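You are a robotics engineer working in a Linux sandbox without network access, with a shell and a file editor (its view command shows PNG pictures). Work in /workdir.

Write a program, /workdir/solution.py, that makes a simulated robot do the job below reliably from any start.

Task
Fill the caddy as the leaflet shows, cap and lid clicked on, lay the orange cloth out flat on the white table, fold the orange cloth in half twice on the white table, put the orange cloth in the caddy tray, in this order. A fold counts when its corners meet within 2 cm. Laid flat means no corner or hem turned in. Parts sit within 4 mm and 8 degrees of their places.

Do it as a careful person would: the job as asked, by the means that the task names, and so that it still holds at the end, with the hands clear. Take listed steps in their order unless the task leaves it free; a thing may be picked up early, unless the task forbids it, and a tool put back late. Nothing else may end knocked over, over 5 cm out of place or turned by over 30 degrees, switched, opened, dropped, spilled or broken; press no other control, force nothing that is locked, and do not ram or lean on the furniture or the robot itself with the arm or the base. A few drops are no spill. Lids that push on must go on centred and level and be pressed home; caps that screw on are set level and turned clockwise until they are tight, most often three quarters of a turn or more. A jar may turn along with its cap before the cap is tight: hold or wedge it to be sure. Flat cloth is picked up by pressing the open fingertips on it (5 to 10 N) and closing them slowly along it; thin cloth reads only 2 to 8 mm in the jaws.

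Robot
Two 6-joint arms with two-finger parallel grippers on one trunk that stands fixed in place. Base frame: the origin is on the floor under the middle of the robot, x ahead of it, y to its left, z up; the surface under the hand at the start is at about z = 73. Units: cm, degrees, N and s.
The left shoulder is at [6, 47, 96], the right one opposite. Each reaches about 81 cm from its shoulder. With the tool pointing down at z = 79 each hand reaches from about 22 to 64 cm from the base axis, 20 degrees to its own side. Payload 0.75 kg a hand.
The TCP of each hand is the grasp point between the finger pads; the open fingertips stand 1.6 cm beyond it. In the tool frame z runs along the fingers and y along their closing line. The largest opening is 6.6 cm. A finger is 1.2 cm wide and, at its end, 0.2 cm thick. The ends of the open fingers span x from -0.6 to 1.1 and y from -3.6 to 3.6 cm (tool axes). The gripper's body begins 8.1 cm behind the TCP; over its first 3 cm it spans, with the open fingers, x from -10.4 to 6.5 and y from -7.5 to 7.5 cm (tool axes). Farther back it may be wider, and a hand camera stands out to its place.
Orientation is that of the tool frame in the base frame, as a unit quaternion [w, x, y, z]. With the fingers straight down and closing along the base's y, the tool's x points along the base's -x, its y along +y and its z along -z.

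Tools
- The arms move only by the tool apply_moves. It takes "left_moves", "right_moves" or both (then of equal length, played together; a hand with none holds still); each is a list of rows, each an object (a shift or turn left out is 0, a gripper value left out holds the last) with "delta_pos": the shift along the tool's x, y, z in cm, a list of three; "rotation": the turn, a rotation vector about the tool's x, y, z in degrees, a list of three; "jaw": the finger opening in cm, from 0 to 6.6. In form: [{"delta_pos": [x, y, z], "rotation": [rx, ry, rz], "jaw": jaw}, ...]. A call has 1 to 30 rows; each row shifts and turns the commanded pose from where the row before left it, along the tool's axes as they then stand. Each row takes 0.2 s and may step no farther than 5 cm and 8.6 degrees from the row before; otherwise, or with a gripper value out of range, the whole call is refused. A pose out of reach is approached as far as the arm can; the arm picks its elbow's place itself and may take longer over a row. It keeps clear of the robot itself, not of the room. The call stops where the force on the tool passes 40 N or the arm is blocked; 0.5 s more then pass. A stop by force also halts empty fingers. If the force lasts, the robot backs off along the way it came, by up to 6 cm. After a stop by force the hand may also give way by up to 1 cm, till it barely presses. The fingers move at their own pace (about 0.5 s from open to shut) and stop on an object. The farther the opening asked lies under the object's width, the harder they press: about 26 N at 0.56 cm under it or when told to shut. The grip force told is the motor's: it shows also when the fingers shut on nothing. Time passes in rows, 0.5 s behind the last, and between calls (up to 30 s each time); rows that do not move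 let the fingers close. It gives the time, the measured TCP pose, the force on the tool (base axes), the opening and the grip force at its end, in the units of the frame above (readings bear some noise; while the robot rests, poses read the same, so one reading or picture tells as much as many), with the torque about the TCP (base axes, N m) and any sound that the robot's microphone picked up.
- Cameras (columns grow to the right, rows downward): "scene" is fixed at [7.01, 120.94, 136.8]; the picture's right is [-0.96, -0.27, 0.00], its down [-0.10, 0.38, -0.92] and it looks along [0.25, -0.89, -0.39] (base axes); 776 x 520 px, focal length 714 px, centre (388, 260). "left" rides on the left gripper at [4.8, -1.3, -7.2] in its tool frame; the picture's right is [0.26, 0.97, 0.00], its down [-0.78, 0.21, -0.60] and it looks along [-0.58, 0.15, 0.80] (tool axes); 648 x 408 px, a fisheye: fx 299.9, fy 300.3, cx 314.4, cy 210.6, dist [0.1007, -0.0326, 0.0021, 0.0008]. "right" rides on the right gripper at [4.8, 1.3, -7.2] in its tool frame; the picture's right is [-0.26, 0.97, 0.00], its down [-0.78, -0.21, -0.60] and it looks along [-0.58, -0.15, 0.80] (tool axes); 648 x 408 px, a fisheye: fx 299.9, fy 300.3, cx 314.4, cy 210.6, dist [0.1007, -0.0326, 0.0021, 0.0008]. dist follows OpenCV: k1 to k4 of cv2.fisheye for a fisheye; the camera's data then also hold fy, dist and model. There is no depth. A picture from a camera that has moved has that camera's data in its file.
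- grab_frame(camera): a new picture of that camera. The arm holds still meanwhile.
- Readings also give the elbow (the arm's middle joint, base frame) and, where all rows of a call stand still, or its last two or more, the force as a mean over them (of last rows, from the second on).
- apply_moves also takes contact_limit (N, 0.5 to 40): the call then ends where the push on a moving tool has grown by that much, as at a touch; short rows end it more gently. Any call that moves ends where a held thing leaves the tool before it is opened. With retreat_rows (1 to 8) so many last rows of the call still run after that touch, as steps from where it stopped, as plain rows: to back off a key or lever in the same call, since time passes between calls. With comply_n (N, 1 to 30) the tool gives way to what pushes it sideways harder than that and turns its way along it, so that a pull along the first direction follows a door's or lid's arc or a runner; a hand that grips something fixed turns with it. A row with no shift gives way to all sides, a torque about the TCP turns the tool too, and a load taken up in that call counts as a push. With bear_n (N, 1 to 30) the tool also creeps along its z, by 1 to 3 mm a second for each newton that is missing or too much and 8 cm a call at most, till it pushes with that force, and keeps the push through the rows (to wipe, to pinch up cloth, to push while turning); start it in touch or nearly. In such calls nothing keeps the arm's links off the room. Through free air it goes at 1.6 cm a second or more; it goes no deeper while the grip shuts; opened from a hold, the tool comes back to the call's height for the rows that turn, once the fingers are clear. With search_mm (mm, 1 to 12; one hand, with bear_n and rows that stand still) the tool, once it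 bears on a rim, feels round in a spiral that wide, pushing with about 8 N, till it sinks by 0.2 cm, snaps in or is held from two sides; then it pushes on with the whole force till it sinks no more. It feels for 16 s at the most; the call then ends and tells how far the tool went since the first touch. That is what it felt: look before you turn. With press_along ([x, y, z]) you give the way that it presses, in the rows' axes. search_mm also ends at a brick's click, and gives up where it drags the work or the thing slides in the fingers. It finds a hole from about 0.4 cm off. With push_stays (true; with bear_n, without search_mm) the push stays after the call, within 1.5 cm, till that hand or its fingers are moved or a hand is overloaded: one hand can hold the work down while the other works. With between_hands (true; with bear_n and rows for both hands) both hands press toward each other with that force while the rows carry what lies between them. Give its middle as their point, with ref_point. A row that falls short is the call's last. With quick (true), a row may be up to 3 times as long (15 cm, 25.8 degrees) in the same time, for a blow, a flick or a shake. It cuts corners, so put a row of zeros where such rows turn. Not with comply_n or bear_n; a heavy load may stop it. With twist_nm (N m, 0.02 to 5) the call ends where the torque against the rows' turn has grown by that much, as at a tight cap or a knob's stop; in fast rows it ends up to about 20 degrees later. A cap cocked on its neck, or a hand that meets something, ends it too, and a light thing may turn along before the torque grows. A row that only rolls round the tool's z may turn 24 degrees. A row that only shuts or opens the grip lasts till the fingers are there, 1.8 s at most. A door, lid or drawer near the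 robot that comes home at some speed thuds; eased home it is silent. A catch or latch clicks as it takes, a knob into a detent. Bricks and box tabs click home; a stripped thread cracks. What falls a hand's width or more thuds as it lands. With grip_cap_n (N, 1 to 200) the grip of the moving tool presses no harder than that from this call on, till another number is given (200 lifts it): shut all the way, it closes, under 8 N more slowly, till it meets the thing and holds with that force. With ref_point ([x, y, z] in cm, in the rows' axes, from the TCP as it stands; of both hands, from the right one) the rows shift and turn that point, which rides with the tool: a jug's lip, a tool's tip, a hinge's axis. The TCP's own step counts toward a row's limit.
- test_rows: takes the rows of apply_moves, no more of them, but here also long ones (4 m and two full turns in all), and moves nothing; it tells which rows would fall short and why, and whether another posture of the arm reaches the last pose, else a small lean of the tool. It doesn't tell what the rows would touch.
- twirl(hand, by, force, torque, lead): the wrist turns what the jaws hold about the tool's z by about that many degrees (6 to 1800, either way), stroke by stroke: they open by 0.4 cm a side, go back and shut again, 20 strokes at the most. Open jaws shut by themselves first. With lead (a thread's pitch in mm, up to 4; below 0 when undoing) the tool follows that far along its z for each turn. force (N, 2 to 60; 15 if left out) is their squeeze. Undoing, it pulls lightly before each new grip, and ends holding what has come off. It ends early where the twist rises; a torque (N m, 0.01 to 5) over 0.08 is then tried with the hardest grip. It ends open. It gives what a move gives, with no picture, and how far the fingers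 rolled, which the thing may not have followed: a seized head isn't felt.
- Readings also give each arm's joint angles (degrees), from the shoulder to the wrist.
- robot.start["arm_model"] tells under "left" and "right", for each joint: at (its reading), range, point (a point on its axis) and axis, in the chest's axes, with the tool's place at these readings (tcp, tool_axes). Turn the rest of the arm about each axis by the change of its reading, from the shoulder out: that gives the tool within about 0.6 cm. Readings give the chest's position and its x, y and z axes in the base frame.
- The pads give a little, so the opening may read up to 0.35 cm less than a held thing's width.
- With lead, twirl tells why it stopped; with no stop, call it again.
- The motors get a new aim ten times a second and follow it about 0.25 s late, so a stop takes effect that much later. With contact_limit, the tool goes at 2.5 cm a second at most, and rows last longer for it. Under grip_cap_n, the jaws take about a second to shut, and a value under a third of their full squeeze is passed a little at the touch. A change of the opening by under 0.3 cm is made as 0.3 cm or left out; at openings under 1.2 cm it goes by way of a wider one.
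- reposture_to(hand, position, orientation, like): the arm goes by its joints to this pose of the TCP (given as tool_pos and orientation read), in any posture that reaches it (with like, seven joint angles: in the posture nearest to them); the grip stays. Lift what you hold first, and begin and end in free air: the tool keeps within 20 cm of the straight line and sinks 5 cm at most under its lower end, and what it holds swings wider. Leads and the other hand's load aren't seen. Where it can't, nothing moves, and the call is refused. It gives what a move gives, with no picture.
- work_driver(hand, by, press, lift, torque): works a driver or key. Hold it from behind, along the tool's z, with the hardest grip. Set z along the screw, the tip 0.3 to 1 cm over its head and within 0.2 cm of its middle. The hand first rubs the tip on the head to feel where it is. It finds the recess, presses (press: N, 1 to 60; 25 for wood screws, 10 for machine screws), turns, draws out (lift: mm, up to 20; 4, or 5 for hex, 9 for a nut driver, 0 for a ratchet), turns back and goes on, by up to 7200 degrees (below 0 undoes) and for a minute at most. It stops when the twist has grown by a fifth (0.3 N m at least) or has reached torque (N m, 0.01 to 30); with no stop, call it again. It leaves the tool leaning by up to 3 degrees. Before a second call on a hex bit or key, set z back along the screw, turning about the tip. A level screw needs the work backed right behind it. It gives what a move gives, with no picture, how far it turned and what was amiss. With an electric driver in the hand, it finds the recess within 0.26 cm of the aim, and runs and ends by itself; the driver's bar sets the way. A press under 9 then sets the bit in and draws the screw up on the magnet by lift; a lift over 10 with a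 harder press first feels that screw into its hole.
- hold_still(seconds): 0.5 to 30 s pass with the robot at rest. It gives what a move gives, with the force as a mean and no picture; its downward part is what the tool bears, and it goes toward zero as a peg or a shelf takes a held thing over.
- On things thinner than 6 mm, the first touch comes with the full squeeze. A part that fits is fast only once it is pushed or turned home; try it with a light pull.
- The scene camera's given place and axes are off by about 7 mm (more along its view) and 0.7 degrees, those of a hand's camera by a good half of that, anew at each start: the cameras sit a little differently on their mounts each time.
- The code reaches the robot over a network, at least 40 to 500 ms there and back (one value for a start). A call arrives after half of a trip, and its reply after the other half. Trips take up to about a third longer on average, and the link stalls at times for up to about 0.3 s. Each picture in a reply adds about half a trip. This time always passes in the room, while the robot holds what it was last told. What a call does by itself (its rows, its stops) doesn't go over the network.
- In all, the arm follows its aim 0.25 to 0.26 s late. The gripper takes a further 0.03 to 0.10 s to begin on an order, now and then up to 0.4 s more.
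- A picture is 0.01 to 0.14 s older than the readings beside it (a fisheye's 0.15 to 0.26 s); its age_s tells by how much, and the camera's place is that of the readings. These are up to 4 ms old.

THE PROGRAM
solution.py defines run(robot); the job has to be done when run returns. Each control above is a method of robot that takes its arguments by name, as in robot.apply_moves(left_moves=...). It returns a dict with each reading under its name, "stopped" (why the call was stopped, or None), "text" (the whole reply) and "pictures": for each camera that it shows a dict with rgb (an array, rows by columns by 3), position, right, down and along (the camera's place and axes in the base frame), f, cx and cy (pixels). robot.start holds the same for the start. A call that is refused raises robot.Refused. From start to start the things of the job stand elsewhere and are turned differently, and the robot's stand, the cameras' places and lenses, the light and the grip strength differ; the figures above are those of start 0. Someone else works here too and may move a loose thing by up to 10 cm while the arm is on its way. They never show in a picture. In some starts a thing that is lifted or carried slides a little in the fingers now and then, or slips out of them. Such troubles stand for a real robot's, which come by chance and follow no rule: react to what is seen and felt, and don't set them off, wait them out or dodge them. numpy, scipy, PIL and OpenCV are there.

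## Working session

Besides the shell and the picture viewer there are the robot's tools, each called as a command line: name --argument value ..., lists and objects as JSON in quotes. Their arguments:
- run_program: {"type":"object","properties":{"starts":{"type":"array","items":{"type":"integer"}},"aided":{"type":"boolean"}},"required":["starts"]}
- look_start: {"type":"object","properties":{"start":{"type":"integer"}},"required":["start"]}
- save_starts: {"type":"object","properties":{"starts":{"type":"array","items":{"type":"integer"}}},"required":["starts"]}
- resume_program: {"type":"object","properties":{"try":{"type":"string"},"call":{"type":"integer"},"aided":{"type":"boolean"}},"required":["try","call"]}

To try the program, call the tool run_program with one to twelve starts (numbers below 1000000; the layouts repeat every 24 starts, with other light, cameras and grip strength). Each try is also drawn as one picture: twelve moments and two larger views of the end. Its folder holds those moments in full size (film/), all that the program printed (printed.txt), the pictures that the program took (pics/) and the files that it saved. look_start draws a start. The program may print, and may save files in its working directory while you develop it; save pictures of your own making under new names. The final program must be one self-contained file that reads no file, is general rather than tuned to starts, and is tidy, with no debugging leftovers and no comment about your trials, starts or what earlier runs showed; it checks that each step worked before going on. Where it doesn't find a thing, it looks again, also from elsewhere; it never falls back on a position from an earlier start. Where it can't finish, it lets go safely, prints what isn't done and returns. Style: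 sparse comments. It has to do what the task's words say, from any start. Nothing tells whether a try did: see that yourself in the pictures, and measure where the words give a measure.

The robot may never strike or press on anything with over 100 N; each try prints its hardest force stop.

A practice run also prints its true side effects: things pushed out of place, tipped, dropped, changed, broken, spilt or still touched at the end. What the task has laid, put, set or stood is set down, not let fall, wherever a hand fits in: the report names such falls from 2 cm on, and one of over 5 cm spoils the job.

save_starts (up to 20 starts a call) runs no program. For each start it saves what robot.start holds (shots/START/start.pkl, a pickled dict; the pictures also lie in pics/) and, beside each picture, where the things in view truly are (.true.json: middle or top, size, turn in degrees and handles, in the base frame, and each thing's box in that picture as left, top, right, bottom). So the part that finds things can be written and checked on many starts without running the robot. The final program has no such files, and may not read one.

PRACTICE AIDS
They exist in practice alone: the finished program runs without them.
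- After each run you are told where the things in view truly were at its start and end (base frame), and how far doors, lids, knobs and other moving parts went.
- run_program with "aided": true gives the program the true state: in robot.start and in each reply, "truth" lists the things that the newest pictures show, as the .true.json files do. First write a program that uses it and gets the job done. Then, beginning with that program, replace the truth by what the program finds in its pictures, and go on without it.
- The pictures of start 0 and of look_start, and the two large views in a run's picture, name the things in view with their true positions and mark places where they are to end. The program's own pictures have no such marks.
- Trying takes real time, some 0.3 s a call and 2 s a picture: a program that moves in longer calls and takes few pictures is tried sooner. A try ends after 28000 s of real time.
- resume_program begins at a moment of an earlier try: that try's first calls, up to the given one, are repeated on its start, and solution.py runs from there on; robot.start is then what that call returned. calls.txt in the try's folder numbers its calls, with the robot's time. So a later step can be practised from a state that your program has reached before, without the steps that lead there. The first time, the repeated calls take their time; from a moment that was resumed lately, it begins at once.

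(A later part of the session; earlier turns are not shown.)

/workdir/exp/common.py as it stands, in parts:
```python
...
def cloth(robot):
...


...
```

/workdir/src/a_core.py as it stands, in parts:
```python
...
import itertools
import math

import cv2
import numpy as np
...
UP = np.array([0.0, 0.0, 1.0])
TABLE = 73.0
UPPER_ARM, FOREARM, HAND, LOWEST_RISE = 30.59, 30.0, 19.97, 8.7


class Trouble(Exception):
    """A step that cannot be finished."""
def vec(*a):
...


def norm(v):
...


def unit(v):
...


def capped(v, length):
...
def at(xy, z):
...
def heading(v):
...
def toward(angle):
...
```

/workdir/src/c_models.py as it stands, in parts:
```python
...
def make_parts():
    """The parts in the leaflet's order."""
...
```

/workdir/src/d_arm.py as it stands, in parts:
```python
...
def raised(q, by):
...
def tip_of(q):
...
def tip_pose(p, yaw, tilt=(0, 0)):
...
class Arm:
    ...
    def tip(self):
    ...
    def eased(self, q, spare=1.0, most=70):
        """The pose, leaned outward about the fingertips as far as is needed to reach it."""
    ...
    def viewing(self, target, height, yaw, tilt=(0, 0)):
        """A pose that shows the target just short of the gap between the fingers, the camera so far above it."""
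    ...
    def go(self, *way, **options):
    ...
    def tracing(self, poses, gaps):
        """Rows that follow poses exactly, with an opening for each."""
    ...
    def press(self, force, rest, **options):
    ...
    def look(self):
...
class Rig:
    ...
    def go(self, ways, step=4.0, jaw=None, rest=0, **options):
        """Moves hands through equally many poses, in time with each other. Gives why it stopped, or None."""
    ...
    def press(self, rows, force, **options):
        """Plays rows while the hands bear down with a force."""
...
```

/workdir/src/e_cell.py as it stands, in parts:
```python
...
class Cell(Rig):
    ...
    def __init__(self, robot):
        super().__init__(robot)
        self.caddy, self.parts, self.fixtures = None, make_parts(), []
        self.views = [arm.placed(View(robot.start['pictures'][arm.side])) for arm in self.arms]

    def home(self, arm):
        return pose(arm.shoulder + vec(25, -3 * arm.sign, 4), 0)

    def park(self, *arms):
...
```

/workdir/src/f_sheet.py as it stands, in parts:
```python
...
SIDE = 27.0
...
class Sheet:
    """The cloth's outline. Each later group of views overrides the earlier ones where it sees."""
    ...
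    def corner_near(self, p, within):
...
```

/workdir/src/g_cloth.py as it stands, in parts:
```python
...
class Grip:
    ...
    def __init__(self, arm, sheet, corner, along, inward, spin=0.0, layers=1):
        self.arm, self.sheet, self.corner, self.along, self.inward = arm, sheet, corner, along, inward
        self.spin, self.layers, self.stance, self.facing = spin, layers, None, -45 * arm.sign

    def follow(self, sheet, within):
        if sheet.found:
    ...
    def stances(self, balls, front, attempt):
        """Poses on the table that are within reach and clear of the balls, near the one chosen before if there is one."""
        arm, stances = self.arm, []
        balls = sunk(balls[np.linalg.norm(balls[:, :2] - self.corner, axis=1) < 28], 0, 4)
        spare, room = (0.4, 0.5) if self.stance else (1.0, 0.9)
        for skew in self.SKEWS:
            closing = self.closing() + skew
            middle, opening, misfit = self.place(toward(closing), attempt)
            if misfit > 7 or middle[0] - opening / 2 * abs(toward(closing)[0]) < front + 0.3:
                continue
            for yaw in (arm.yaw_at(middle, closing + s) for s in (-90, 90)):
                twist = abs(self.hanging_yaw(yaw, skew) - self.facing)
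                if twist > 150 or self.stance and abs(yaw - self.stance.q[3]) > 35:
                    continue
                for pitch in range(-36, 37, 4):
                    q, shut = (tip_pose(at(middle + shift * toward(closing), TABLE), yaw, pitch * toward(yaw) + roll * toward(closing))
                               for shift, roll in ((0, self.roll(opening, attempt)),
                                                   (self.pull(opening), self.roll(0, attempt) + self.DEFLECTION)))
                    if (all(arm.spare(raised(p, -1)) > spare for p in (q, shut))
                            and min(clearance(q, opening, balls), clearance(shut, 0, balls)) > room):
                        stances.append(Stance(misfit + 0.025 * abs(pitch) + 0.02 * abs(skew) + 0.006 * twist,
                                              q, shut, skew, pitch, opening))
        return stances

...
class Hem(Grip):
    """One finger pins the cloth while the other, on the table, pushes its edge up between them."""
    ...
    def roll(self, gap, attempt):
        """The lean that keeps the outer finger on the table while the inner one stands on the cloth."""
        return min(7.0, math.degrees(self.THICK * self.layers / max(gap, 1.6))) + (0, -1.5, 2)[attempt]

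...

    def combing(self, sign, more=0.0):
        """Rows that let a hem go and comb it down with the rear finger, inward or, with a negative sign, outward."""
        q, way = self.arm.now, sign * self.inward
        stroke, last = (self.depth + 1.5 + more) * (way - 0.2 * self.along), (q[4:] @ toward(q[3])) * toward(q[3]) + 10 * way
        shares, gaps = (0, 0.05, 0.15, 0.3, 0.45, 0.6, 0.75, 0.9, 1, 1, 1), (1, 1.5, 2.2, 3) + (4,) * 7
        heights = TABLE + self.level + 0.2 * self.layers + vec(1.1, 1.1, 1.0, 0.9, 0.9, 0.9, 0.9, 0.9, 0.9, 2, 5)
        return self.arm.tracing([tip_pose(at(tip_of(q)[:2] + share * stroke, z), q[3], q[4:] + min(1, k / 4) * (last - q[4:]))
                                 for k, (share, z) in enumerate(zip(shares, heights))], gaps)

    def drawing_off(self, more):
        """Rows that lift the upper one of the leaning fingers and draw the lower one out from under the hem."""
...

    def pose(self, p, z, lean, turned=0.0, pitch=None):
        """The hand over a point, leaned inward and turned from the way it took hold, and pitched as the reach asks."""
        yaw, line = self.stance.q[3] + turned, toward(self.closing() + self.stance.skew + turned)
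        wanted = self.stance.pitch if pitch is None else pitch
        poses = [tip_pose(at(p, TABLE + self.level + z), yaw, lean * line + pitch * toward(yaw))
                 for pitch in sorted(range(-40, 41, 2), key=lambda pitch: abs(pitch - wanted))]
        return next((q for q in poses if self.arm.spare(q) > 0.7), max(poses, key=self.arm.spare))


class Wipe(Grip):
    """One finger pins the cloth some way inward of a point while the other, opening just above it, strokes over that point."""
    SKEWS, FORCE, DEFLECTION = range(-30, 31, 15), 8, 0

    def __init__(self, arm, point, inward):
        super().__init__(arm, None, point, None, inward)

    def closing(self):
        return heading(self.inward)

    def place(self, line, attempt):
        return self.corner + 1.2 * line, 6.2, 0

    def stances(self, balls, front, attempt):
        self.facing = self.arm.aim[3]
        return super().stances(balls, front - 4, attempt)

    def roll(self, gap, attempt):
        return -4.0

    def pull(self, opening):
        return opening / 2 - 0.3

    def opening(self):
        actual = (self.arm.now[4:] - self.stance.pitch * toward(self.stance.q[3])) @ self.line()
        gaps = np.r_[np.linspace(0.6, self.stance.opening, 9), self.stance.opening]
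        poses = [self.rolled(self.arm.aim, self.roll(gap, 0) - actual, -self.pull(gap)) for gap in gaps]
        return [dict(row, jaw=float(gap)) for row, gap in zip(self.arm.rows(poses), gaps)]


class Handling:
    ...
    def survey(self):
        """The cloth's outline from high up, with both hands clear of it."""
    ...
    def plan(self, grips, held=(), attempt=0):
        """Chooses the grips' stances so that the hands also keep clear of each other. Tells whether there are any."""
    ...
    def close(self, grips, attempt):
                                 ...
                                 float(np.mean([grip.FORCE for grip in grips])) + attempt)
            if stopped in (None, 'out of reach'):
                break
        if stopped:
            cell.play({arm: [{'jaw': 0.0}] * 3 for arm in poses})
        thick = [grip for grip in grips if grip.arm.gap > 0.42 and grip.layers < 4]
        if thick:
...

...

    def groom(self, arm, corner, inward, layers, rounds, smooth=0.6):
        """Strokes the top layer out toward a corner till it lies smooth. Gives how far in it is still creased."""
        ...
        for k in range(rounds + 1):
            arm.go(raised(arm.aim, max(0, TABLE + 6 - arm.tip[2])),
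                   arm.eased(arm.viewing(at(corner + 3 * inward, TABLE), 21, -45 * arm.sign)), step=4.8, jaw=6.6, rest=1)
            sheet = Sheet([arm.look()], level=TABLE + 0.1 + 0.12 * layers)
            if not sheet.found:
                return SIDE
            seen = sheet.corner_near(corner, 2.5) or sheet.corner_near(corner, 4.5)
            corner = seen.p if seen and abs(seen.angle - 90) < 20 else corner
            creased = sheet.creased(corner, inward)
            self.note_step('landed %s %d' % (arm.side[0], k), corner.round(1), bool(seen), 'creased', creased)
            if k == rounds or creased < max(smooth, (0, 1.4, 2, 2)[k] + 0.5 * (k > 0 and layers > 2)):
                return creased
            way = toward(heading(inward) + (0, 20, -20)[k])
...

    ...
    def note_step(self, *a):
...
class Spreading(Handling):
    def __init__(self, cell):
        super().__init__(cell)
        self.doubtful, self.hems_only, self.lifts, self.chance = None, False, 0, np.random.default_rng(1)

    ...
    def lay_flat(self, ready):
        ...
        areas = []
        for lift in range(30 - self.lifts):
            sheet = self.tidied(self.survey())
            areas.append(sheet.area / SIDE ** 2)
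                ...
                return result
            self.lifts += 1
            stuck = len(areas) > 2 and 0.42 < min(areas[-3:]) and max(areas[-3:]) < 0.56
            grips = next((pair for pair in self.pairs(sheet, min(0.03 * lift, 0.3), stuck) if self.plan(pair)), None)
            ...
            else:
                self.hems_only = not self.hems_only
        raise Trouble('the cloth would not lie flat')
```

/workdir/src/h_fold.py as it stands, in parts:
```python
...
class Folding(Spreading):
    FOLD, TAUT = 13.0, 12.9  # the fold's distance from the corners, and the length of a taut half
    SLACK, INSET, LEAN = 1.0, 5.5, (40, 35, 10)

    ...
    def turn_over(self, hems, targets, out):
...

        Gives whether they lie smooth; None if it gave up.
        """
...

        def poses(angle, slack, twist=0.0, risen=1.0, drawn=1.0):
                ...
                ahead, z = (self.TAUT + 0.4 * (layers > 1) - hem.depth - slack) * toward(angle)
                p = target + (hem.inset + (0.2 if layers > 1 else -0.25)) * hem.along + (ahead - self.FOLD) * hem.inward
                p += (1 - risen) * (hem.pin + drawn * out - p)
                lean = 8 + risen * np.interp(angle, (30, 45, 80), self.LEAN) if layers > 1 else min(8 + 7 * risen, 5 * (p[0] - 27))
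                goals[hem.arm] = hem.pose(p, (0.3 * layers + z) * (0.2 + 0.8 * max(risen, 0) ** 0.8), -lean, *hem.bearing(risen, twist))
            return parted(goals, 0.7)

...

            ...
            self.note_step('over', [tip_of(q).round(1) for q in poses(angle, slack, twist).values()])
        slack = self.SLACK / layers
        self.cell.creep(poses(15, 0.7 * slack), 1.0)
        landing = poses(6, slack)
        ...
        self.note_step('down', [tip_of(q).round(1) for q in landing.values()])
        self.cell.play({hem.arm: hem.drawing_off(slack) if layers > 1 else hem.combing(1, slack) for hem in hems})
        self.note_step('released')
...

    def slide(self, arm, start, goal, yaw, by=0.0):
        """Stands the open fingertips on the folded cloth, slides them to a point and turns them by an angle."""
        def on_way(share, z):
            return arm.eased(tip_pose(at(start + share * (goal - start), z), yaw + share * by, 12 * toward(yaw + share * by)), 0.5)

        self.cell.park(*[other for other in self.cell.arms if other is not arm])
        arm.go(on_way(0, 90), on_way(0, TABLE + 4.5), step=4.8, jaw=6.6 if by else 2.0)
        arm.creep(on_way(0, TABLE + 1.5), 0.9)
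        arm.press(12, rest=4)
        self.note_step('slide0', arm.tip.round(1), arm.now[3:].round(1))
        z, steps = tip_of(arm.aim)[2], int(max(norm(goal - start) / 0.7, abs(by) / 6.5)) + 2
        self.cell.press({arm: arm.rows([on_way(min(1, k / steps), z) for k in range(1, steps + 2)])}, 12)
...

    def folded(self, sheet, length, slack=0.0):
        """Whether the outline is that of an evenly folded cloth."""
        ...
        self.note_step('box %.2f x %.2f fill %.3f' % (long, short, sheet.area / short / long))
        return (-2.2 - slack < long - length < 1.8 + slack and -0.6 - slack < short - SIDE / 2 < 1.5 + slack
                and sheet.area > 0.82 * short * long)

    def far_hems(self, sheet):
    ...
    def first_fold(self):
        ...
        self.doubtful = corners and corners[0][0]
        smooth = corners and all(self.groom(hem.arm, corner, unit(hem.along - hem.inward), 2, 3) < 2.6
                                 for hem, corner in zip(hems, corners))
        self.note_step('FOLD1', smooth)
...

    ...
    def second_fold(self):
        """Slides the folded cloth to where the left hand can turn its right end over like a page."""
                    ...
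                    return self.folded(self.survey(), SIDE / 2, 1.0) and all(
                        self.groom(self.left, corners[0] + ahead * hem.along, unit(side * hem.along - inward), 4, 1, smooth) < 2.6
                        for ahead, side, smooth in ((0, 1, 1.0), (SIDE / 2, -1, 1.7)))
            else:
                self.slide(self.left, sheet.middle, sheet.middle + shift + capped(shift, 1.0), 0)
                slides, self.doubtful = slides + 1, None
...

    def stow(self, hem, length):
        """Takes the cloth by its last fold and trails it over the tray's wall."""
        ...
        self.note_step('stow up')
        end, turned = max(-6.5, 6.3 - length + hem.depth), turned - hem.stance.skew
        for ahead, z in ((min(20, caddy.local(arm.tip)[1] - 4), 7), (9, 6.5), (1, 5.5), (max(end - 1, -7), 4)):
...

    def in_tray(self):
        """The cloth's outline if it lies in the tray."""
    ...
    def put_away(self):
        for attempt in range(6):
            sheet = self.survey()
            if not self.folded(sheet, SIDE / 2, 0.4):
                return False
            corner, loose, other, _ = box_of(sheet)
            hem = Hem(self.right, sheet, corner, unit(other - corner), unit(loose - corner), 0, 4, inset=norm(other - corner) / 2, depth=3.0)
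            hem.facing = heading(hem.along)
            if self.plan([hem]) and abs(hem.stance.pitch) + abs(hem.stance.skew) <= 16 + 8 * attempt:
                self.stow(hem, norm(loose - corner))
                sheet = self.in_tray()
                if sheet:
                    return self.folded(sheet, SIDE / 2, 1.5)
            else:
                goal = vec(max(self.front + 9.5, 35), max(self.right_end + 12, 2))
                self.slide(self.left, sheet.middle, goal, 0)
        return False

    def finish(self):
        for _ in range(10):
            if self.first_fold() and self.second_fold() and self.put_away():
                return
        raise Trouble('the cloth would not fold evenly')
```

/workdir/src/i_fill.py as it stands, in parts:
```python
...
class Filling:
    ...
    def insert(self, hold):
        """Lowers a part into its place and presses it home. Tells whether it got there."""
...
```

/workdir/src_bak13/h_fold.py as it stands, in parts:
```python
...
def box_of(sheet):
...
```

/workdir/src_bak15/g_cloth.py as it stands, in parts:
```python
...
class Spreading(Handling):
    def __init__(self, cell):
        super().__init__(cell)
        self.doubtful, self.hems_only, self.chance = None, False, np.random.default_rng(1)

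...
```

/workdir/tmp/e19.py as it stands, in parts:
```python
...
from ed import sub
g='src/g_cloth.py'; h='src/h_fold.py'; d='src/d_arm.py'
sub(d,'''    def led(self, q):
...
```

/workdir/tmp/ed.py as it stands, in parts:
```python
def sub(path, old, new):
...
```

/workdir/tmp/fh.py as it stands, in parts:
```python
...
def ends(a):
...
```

View /workdir/tmp/m.png

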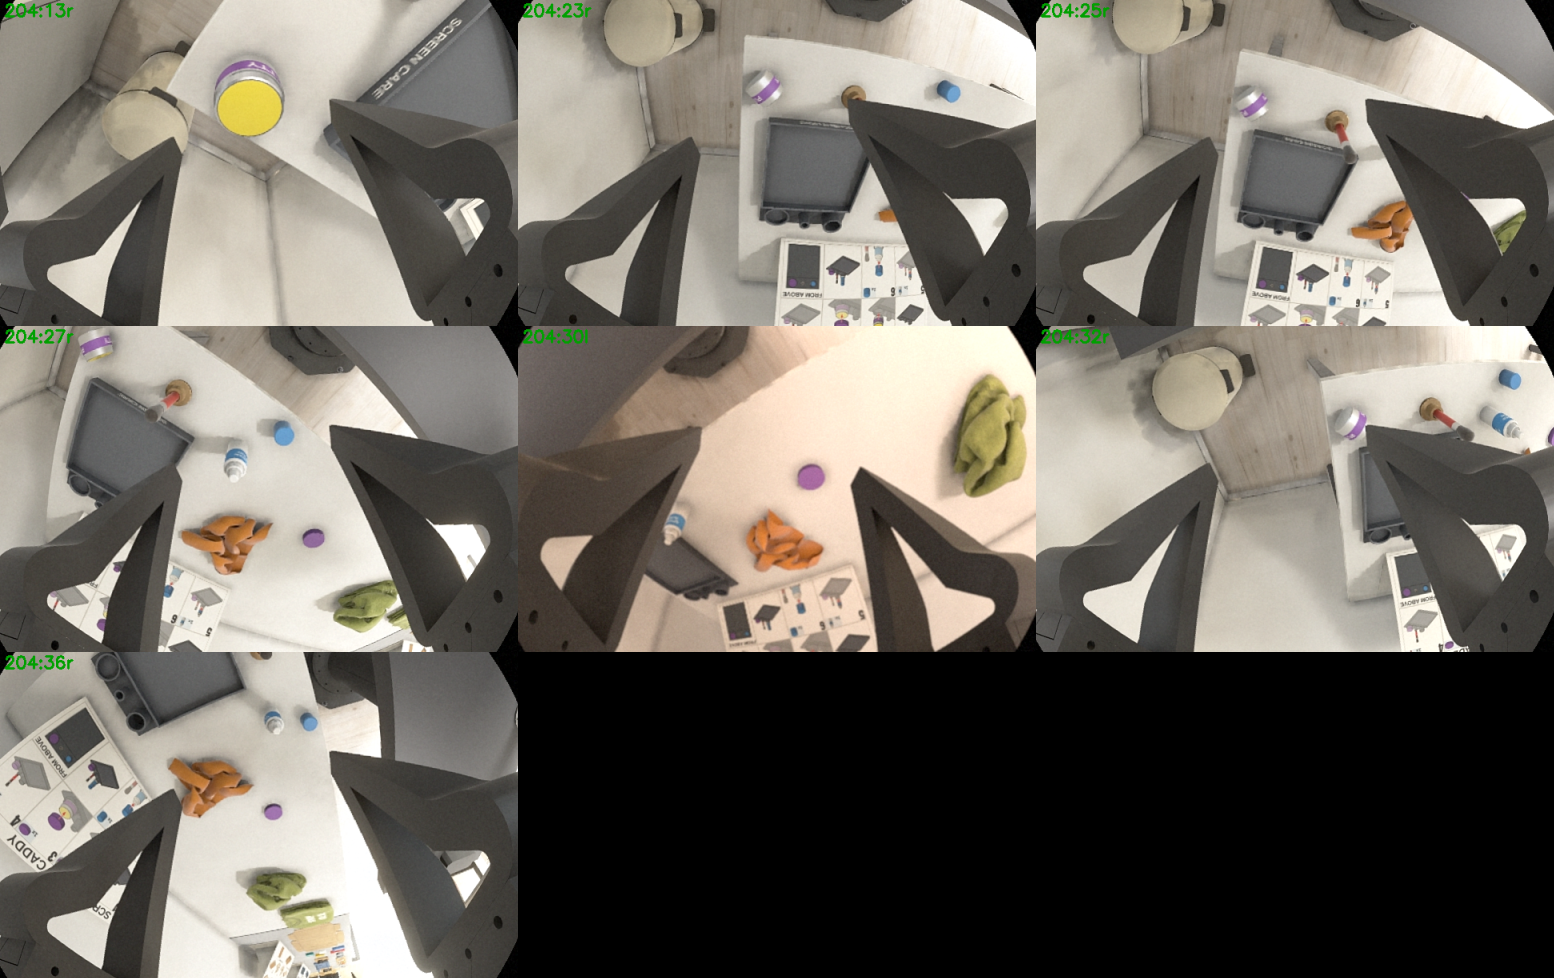

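```bash
cd /workdir && cat > tmp/e20.py <<'E'
import sys; sys.path.insert(0,'tmp')
from ed import sub
g,h='src/g_cloth.py','src/h_fold.py'
sub(g,'''    def combing(self, sign, more=0.0):
        """Rows that let a hem go and comb it down with the rear finger, inward or, with a negative sign, outward."""
        q, way = self.arm.now, sign * self.inward
        stroke, last = (self.depth + 1.5 + more) * (way - 0.2 * self.along), (q[4:] @ toward(q[3])) * toward(q[3]) + 10 * way
        shares, gaps = (0, 0.05, 0.15, 0.3, 0.45, 0.6, 0.75, 0.9, 1, 1, 1), (1, 1.5, 2.2, 3) + (4,) * 7
        heights = TABLE + self.level + 0.2 * self.layers + vec(1.1, 1.1, 1.0, 0.9, 0.9, 0.9, 0.9, 0.9, 0.9, 2, 5)
        return self.arm.tracing([tip_pose(at(tip_of(q)[:2] + share * stroke, z), q[3], q[4:] + min(1, k / 4) * (last - q[4:]))
                                 for k, (share, z) in enumerate(zip(shares, heights))], gaps)
''','''    def combing(self, sign, more=0.0):
        """Rows that let a hem go and comb it down with the rear finger, inward or, with a negative sign, outward."""
        q, stroke = self.arm.now, (self.depth + 1.5 + more) * (sign * self.inward - 0.2 * self.along)
        shares, gaps = (0, 0.05, 0.15, 0.3, 0.45, 0.6, 0.75, 0.9, 1, 1, 1), (1, 1.5, 2.2, 3) + (3.6,) * 7
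        heights = TABLE + self.level + 0.2 * self.layers + vec(*[1.2] * 9, 2.5, 5)
        return self.arm.tracing([tip_pose(at(tip_of(q)[:2] + share * stroke, z), q[3], q[4:])
                                 for share, z in zip(shares, heights)], gaps)
''')
sub(g,'''        self.spin, self.layers, self.stance, self.facing = spin, layers, None, -45 * arm.sign
''','''        self.spin, self.layers, self.stance, self.facing = spin, layers, None, -45 * arm.sign
        self.spare = 1.0
''')
sub(g,"spare, room = (0.4, 0.5) if self.stance else (1.0, 0.9)","spare, room = (self.spare - 0.6, 0.5) if self.stance else (self.spare, 0.9)")
sub(g,'''        """The lean that keeps the outer finger on the table while the inner one stands on the cloth."""
''','''        """The lean that keeps the outer finger on the table while the inner one stands on the cloth."""
''')
sub(g,'''    def pose(self, p, z, lean, turned=0.0, pitch=None):''','''    def pose(self, p, z, lean, turned=0.0, pitch=None):''')
sub(g,'''class Wipe(Grip):''','''class Fold(Hem):
    """A hold on the middle of the last fold. It leans further, so that no layer passes under the outer finger."""
    FORCE = 11

    def __init__(self, arm, sheet):
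        corner, loose, other, _ = box_of(sheet)
        super().__init__(arm, sheet, corner, unit(other - corner), unit(loose - corner), 0, 4, inset=norm(other - corner) / 2, depth=3.0)
        self.length, self.facing, self.spare = norm(loose - corner), heading(self.along), 2.0

    def roll(self, gap, attempt):
        return super().roll(gap, 0) + 2.5 - 1.2 * attempt


class Wipe(Grip):''')
sub(g,'''            if stopped in (None, 'out of reach'):
                break
''','''            if stopped in (None, 'out of reach'):
                break
            for grip in grips:
                grip.arm.press(grip.FORCE - 2, rest=4)
''')
sub(g,'''    def groom(self, arm, corner, inward, layers, rounds, smooth=0.6):''','''    def inspect(self, arm, corner, inward, level):
        """Where a corner lies, and how far in from it the top layer is creased or ends."""
        view = arm.viewing(at(corner + 3 * inward, TABLE), 21, math.copysign(45, inward[1]))
        arm.go(raised(arm.aim, max(0, TABLE + 6 - arm.tip[2])), arm.eased(view), step=4.8, jaw=6.6, rest=1)
        sheet = Sheet([arm.look()], level=level)
        if not sheet.found:
            return corner, SIDE
        seen = sheet.corner_near(corner, 2.5) or sheet.corner_near(corner, 4.5)
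        corner = seen.p if seen and abs(seen.angle - 90) < 20 else corner
        self.note_step('landed %s' % arm.side[0], corner.round(1), bool(seen), 'creased', sheet.creased(corner, inward))
        return corner, sheet.creased(corner, inward)

    def groom(self, arm, corner, inward, layers, rounds, smooth=0.6):''')
sub(g,'''            arm.go(raised(arm.aim, max(0, TABLE + 6 - arm.tip[2])),
                   arm.eased(arm.viewing(at(corner + 3 * inward, TABLE), 21, -45 * arm.sign)), step=4.8, jaw=6.6, rest=1)
            sheet = Sheet([arm.look()], level=TABLE + 0.1 + 0.12 * layers)
            if not sheet.found:
                return SIDE
            seen = sheet.corner_near(corner, 2.5) or sheet.corner_near(corner, 4.5)
            corner = seen.p if seen and abs(seen.angle - 90) < 20 else corner
            creased = sheet.creased(corner, inward)
            self.note_step('landed %s %d' % (arm.side[0], k), corner.round(1), bool(seen), 'creased', creased)
            if k == rounds or creased < max(smooth, (0, 1.4, 2, 2)[k] + 0.5 * (k > 0 and layers > 2)):
''','''            corner, creased = self.inspect(arm, corner, inward, TABLE + 0.1 + 0.12 * layers)
            if k == rounds or creased == SIDE or creased < max(smooth, (0, 1.4, 2, 2)[k]):
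''')
sub(g,"self.doubtful, self.hems_only, self.lifts, self.chance = None, False, 0, np.random.default_rng(1)","self.doubtful, self.hems_only, self.chance = None, False, np.random.default_rng(1)")
sub(g,'''        for lift in range(30 - self.lifts):
''','''        for lift in itertools.count():
''')
sub(g,'''            self.lifts += 1
''','''            if self.cell.time_used() > 0.85:
                raise Trouble('time ran out before the cloth lay flat')
''')
sub(g,'''                self.hems_only = not self.hems_only
        raise Trouble('the cloth would not lie flat')''','''                self.hems_only = not self.hems_only''')

sub(h,"SLACK, INSET, LEAN = 1.0, 5.5, (40, 35, 10)","INSET, COMB = 5.5, True")
sub(h,"Gives whether they lie smooth; None if it gave up.","Gives where they lie; None if it gave up.")
sub(h,"p = target + (hem.inset + (0.2 if layers > 1 else -0.25)) * hem.along","p = target + (hem.inset - 0.25 * (layers == 1)) * hem.along")
sub(h,"                lean = 8 + risen * np.interp(angle, (30, 45, 80), self.LEAN) if layers > 1 else min(8 + 7 * risen, 5 * (p[0] - 27))\n",
"                leans = (40, 40, 35, 10) if layers > 1 else (-11, -4, 7, 7) if self.COMB else (7, 7, 7, 7)\n                lean = 8 + risen * np.interp(angle, (15, 30, 45, 80), leans)\n                lean = lean if layers > 1 else min(lean, 5 * (p[0] - 27))\n")
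sub(h,"        slack = self.SLACK / layers\n","        slack = 1.0 if layers == 1 else 0.0\n")
sub(h,"hem.drawing_off(slack) if layers > 1 else hem.combing(1, slack)","hem.drawing_off(max(slack, 0.5)) if layers > 1 or not self.COMB else hem.combing(1, slack)")
sub(h,'''    def slide(self, arm, start, goal, yaw, by=0.0):
        """Stands the open fingertips on the folded cloth, slides them to a point and turns them by an angle."""
        def on_way(share, z):
            return arm.eased(tip_pose(at(start + share * (goal - start), z), yaw + share * by, 12 * toward(yaw + share * by)), 0.5)

        self.cell.park(*[other for other in self.cell.arms if other is not arm])
        arm.go(on_way(0, 90), on_way(0, TABLE + 4.5), step=4.8, jaw=6.6 if by else 2.0)
''','''    def slide(self, start, goal):
        """Stands the left hand's fingertips on the folded cloth and slides it to a point."""
        def on_way(share, z):
            return arm.eased(tip_pose(at(start + share * (goal - start), z), 0, (12, 0)), 0.5)

        arm = self.left
        self.cell.park(self.right)
        arm.go(on_way(0, 90), on_way(0, TABLE + 4.5), step=4.8, jaw=2.0)
''')
sub(h,"int(max(norm(goal - start) / 0.7, abs(by) / 6.5)) + 2","int(norm(goal - start) / 0.7) + 2")
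sub(h,'''        return (-2.2 - slack < long - length < 1.8 + slack and -0.6 - slack < short - SIDE / 2 < 1.5 + slack
                and sheet.area > 0.82 * short * long)
''','''        slack += self.leeway()
        return (-2.2 - slack < long - length < 2.0 + slack and -0.6 - slack < short - SIDE / 2 < 0.85 + slack
                and sheet.area > ((0.93 if length == SIDE else 0.87) - 0.05 * slack) * short * long)
''')
sub(h,'''    def folded(self, sheet, length, slack=0.0):''','''    def leeway(self):
        """How many cm worse a fold may be once there is no time left for another one."""
        return 1.5 if self.cell.time_used() > 0.7 else 0.0

    def folded(self, sheet, length, slack=0.0):''')
sub(h,"self.groom(hem.arm, corner, unit(hem.along - hem.inward), 2, 3) < 2.6\n","self.groom(hem.arm, corner, unit(hem.along - hem.inward), 2, 3) < 2.2 + self.leeway()\n")
sub(h,'''                        self.groom(self.left, corners[0] + ahead * hem.along, unit(side * hem.along - inward), 4, 1, smooth) < 2.6
                        for ahead, side, smooth in ((0, 1, 1.0), (SIDE / 2, -1, 1.7)))
''','''                        self.groom(self.left, corners[0] + ahead * hem.along, unit(side * hem.along - inward), 4, rounds, smooth)
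                        < limit + self.leeway()
                        for ahead, side, rounds, smooth, limit in ((0, 1, 2, 1.2, 1.6), (SIDE / 2, -1, 1, 2.2, 3.6)))
''')
sub(h,"self.slide(self.left, sheet.middle, sheet.middle + shift + capped(shift, 1.0), 0)","self.slide(sheet.middle, sheet.middle + shift + capped(shift, 1.0))")
sub(h,"def stow(self, hem, length):","def stow(self, hem):")
sub(h,"6.3 - length + hem.depth","6.3 - hem.length + hem.depth")
sub(h,'''        for attempt in range(6):
            sheet = self.survey()
            if not self.folded(sheet, SIDE / 2, 0.4):
                return False
            corner, loose, other, _ = box_of(sheet)
            hem = Hem(self.right, sheet, corner, unit(other - corner), unit(loose - corner), 0, 4, inset=norm(other - corner) / 2, depth=3.0)
            hem.facing = heading(hem.along)
            if self.plan([hem]) and abs(hem.stance.pitch) + abs(hem.stance.skew) <= 16 + 8 * attempt:
                self.stow(hem, norm(loose - corner))
                sheet = self.in_tray()
                if sheet:
                    return self.folded(sheet, SIDE / 2, 1.5)
            else:
                goal = vec(max(self.front + 9.5, 35), max(self.right_end + 12, 2))
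                self.slide(self.left, sheet.middle, goal, 0)
        return False
''','''        for attempt in range(6):
            sheet = self.survey()
            if not self.folded(sheet, SIDE / 2, 0.8 * bool(attempt)):
                return False
            hem = Fold(self.right, sheet)
            if self.plan([hem]) and abs(hem.stance.pitch) + abs(hem.stance.skew) <= 16 + 8 * attempt:
                self.stow(hem)
                sheet = self.in_tray()
                if sheet:
                    corner = box_of(sheet)[1]
                    creased = self.inspect(self.right, corner, unit(sheet.middle - corner), sheet.level)[1]
                    return self.folded(sheet, SIDE / 2, 0.2) and creased < 1.8 + self.leeway()
            else:
                self.slide(sheet.middle, vec(max(self.front + 9.5, 35), max(self.right_end + 12, 2)))
        return False
''')
sub(h,'''        for _ in range(10):
            if self.first_fold() and self.second_fold() and self.put_away():
                return
        raise Trouble('the cloth would not fold evenly')''','''        while not (self.first_fold() and self.second_fold() and self.put_away()):
            if self.cell.time_used() > 0.85:
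                raise Trouble('time ran out before the cloth lay evenly folded in the tray')''')
sub('src/e_cell.py',"        self.caddy, self.parts, self.fixtures = None, make_parts(), []\n","        self.caddy, self.parts, self.fixtures, self.begun = None, make_parts(), [], time.monotonic()\n")
sub('src/e_cell.py',"    def home(self, arm):","    def time_used(self):\n        return (time.monotonic() - self.begun) / TIME_ALLOWED\n\n    def home(self, arm):")
sub('src/a_core.py',"import math\n","import math\nimport time\n")
sub('src/a_core.py',"TABLE = 73.0\n","TABLE = 73.0\nTIME_ALLOWED = 24000  # seconds of real time\n")
E
cp -r src src_bak20 && python tmp/e20.py && grep -n "LEAN" src_bak19/h_fold.py; cat src/b_view.py | sed -n 1,66p; cat tmp/mock.py | head -80; cat tmp/again.py
```

```text
7:    SLACK, INSET, LEAN = 1.0, 5.5, (40, 35, 10)
42:                lean = 8 + risen * np.interp(angle, (30, 45, 80), self.LEAN) if layers > 1 else min(8 + 7 * risen, 5 * (p[0] - 27))


# ---------------------------------------------------------------- pictures

COLOURS = {'red': (3, 9, 0.35), 'orange': (23.5, 9, 0.33), 'yellow': (52, 8, 0.45), 'blue': (209, 12, 0.33),
           'purple': (275, 20, 0.25)}  # hue, its tolerance, least saturation


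class View:
    """A picture and the pose of the camera that took it."""

    def __init__(self, picture):
        self.rgb = cv2.GaussianBlur(np.asarray(picture['rgb'], np.float32), (0, 0), 0.8)
        self.grey = self.rgb.mean(2)
        u, _, vt = np.linalg.svd(np.column_stack([picture['right'], picture['down'], picture['along']]))
        self.R, self.p = u @ vt, vec(*picture['position'])
        self.focal = vec(picture['f'], picture.get('fy', picture['f']))
        self.centre = vec(picture['cx'], picture['cy'])
        self.angle = np.linspace(0, 1.5, 600)
        if picture.get('model') == 'fisheye':
            self.radius = self.angle * np.polyval(np.r_[np.ravel(picture['dist'])[::-1], 1], self.angle ** 2)
        else:
            self.radius = np.tan(self.angle)
        rows, cols = np.indices(self.grey.shape)
        self.clear = np.hypot((cols - self.centre[0]) / self.focal[0], (rows - self.centre[1]) / self.focal[1]) < 1.08
        self.clear[:2] = self.clear[-2:] = self.clear[:, :2] = self.clear[:, -2:] = False
        px = self.rgb[::4, ::4][self.clear[::4, ::4]]
        plain = np.ptp(px, axis=1) < 0.35 * px.max(1) + 1
        px = px[plain] if plain.sum() > 200 else px
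        self.white = np.median(px[px.mean(1) >= np.percentile(px.mean(1), 70)], 0) + 1
        self.hsv = cv2.cvtColor((self.rgb / self.white).astype(np.float32), cv2.COLOR_RGB2HSV)

    def tint(self, colour):
        """How strongly each pixel shows a colour."""
        if colour == 'white':
            return 0.5 * (1 - self.hsv[..., 1]) * self.hsv[..., 2]
        hue, tolerance, _ = COLOURS[colour]
        off = np.abs(wrap(self.hsv[..., 0] - hue)) / tolerance
        return self.hsv[..., 1] * self.hsv[..., 2] * np.clip(2 - off, 0, 1)

    def mask(self, colour):
        hue, tolerance, least = COLOURS[colour]
        h, s, v = np.moveaxis(self.hsv, -1, 0)
        return (np.abs(wrap(h - hue)) < tolerance) & (s > least) & (s * v > 0.07)

    def image_of(self, local):
        r = np.hypot(local[..., 0], local[..., 1]) + 1e-9
        scale = np.interp(np.arctan2(r, local[..., 2]), self.angle, self.radius) / r
        return self.centre + self.focal * local[..., :2] * scale[..., None]

    def pixels(self, points):
        return self.image_of((np.asarray(points, float) - self.p) @ self.R)

    def rays(self, pixels):
        q = (np.asarray(pixels, float) - self.centre) / self.focal
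        r = np.hypot(q[..., 0], q[..., 1]) + 1e-9
        angle = np.interp(r, self.radius, self.angle)
        return np.concatenate([q * (np.sin(angle) / r)[..., None], np.cos(angle)[..., None]], -1) @ self.R.T

    def on_level(self, pixels, z):
        d = self.rays(pixels)
        return self.p + d * ((z - self.p[2]) / np.minimum(d[..., 2], -1e-3))[..., None]

    def sees(self, pixels):
        return sample(self.clear.view(np.uint8), pixels, cv2.INTER_NEAREST) > 0

from dev import *
import time
class Mock:
    class Refused(Exception): pass
    def __init__(s):
        s.start=pickle.load(open('shots/3/start.pkl','rb')); s.r={k:v for k,v in s.start.items() if k.startswith(('left_','right_'))}; s.n=0; s.worst={}; s.label=''; s.rows=0
    def apply_moves(s,**kw):
        tr={}
        for side in ('left','right'):
            p=vec(*s.r[side+'_tool_pos']); w,x,y,z=s.r[side+'_orientation']; R=Rotation.from_quat([x,y,z,w]).as_matrix(); arm=getattr(s.cell,side)
            for row in kw.get(side+'_moves',[]):
                assert norm(row.get('delta_pos',[0]))<=5 and norm(row.get('rotation',[0]))<=8.6
                p=p+R@np.array(row.get('delta_pos',[0,0,0.])); R=R@turn(row.get('rotation',[0,0,0.]))
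                tr.setdefault(side,[]).append(arm.as_pose(p,R))
                if 'jaw' in row: assert 0<=row['jaw']<=6.6; s.r[side+'_finger_gap']=max(0.18,row['jaw'])
                if 'bear_n' not in kw:
                    q=arm.as_pose(p,R); o=s.worst.setdefault(s.label,[9,9,0,9]); o[0]=min(o[0],arm.spare(q)); o[1]=min(o[1],clearance(q,s.r[side+'_finger_gap'],s.balls)); o[2]=max(o[2],norm(q[4:]))
                    if clearance(q,s.r[side+'_finger_gap'],s.balls)<-1: print('      NEAR',s.label,s.n,side,q.round(),sys._getframe(2).f_code.co_name,sys._getframe(3).f_code.co_name)
                    if arm.spare(q)<-0.3: print('      REACH',s.label,s.n,side,q.round(),round(arm.spare(q),1))
            if 'bear_n' in kw and side+'_moves' in kw: p[2]+=73-tip_of(arm.as_pose(p,R))[2]; arm.command=(p,R)
            s.r[side+'_tool_pos']=p.tolist(); s.r[side+'_orientation']=np.roll(Rotation.from_matrix(R).as_quat(),1).tolist()
        o=s.worst.setdefault(s.label,[9,9,0,9]); k=max(map(len,tr.values()))
        for a,b in zip(*[tr.get(a.side,[a.now]*k) for a in s.cell.arms]): 
            m=clearance(a,1,hand_balls(b)); o[3]=min(o[3],m)
            if m<0 and len(sys.argv)>2: print('      HIT',s.label,s.n,a.round(),b.round(),round(m,1))
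        s.n+=1; s.rows+=max(len(kw.get(k,[])) for k in ('left_moves','right_moves')); return dict(s.r,text='',stopped=None)
POLY=[None]
def fake(view,points):
    m=np.zeros(points.shape[:2],np.uint8); cv2.fillPoly(m,[np.int32((POLY[0]-Sheet.LOW)[:,::-1]/Sheet.CELL*16)],1,8,4); return np.float32(m)
Sheet.cloth_in=staticmethod(fake); Arm.look=lambda s:None; Arm.SAG=np.zeros(6); Arm.PLAY=np.zeros(6); Cell.find_caddy=lambda *a:None; _d=Sheet.depth; Sheet.depth=lambda s,p:-5 if sys._getframe(2).f_code.co_name=='turn_over' and np.ndim(p)==1 else _d(s,p)
CR=[0]
def creased(s,c,i): CR[0]+=1; return 2.5*(CR[0]%2)
Sheet.creased=creased
def rect(x0,x1,y0,y1): return np.array([(x0,y0),(x1,y0),(x1,y1),(x0,y1)],float)
def setup(tx,ty):
    rb=Mock(); c=Cell(rb); rb.cell=c; c.caddy=Caddy((tx,ty),0)
    for p in c.parts: p.placed=True
    c.set_caddy(c.caddy); front=tx-20.5; back=front+37; left=min(45,ty+68)
    c.fixtures += [(back + 1 + z / 2, y, TABLE + z, 1) for y in np.arange(ty-10, 40, 2) for z in range(0, 27, 2)]
    c.fixtures += [(x, left + 2 + z / 2, TABLE + z, 2) for x in np.arange(front + 12, back, 2) for z in range(0, 8, 2)]+[(tx-15,ty+4,74,2.2)]
    rb.balls=c.obstacles(); w=Folding(c); w.front,w.right_end,w.left_end=front,ty+9.5,left; c.park(*c.arms)
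    return rb,c,w
def d(g): return '%s%s y%d s%d p%d'%(type(g).__name__[0],g.arm.side[0],g.stance.q[3],g.stance.skew,g.stance.pitch)
if __name__=='__main__':
  for tx,ty in ((45.3,-20),(45.3,-40),(50.3,-30)):
    rb,c,w=setup(tx,ty); f=w.front; y=w.centre_for(27); t0=time.time(); print('tray',tx,ty,'y',y)
    G=[]; Handling.note_grasp=lambda s,g,a:G.append(d(g))
    yy=w.centre_for(38)
    for name,poly in (('tri',np.array([(f+24,yy+18.5),(f+24,yy-18.5),(f+5,yy)])),('square',rect(f+2.5,f+29.5,y-13.5,y+13.5)),('side tuck',rect(f+2.5,f+29.5,y-9,y+13.5)),('side tuck r',rect(f+2.5,f+29.5,y-13.5,y+9)))[:int(sys.argv[1])]:
        POLY[0]=poly; rb.label='survey'; S=w.survey(); w.doubtful=f+27; rb.label=name
        g=next((p for p in w.pairs(S,0) if w.plan(p)),None)
        if g is None: print('  ',name,'NO PLAN'); continue
        w.take(g); real=w.holding
        span=norm(g[0].corner-g[1].corner)-3.4; w.holding=lambda gs:norm(c.left.tip-c.right.tip)<span+0.3 or sys._getframe(1).f_code.co_name!='spread' or sys._getframe(1).f_lineno>L0
        import inspect; src,l0=inspect.getsourcelines(Spreading.spread); L0=l0+5
        w.spread(g); w.holding=real; print('  ',name,G,[x.corner.round() for x in g],round(g[0].spin)); G.clear()
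    n=f+1.6; Folding.note_step=lambda s,l,*a: print("      ",l,*a) if l=="no wipe" else None; pass
    POLY[0]=rect(n,n+27,y-13.5,y+13.5); rb.label='survey'; S=w.survey(); rb.label='fold1'; w.tidied=lambda s:s; print('   flat',w.is_flat(S),w.first_fold(),G); G.clear()
    POLY[0]=rect(n,n+13.2,y-13.5,y+13.5); rb.label='slide'
    sl=w.slide; LB=[0]
    def slide(arm,start,goal,yaw,by=0,**k):
        lab=rb.label; rb.label='slide'; sl(arm,start,goal,yaw,by,**k); POLY[0]=POLY[0]-POLY[0].mean(0)+goal; rb.label='fold2' if lab=='slide' else lab; print('    slide',goal,round(yaw),round(by))
    w.slide=slide
    def lb(h): LB[0]+=1; return LB[0]<2
    w.left_behind=lb
    print('   ',w.second_fold(),G); G.clear(); m=POLY[0].mean(0); POLY[0]=rect(m[0]-6.7,m[0]+6.7,m[1],m[1]+13.5)
    rb.label='stow'; w.in_tray=lambda:w.survey(); print('   ',w.put_away(),G)
    print('   ',{k:np.round(v,1).tolist() for k,v in rb.worst.items()},rb.rows,round(time.time()-t0))
import sys; sys.path.insert(0,'/workdir/tmp')
from dev import *
class Again:
    class Refused(Exception): pass
    def __init__(s,d):
        s.L=log(d); s.n=0; s.d=d
        files=sorted([f for f in glob.glob(d+'/pics/*.png') if not os.path.basename(f).startswith('000')],key=lambda f:int(os.path.basename(f).split('_')[0]))
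        G=[e for e in s.L if e[1]=='grab_frame']
        s.files=dict(zip([e[0] for e in G],files))
        s.start=dict(s.L[0][3]); s.start['pictures']={c:dict(p,rgb=cv2.imread(f'{d}/pics/000_{c}.png')[:,:,::-1]) for c,p in s.start['pictures'].items()}
    def __getattr__(s,name):
        def call(**kw):
            s.n+=1; e=s.L[s.n]
            if e[1]!=name: raise SystemExit('diverged at %d %s %s'%(s.n,e[1],name))
            r=dict(e[3])
            if name=='grab_frame': r['pictures']={c:dict(p,rgb=cv2.imread(s.files[s.n])[:,:,::-1]) for c,p in r['pictures'].items()}
            return r
        return call
```

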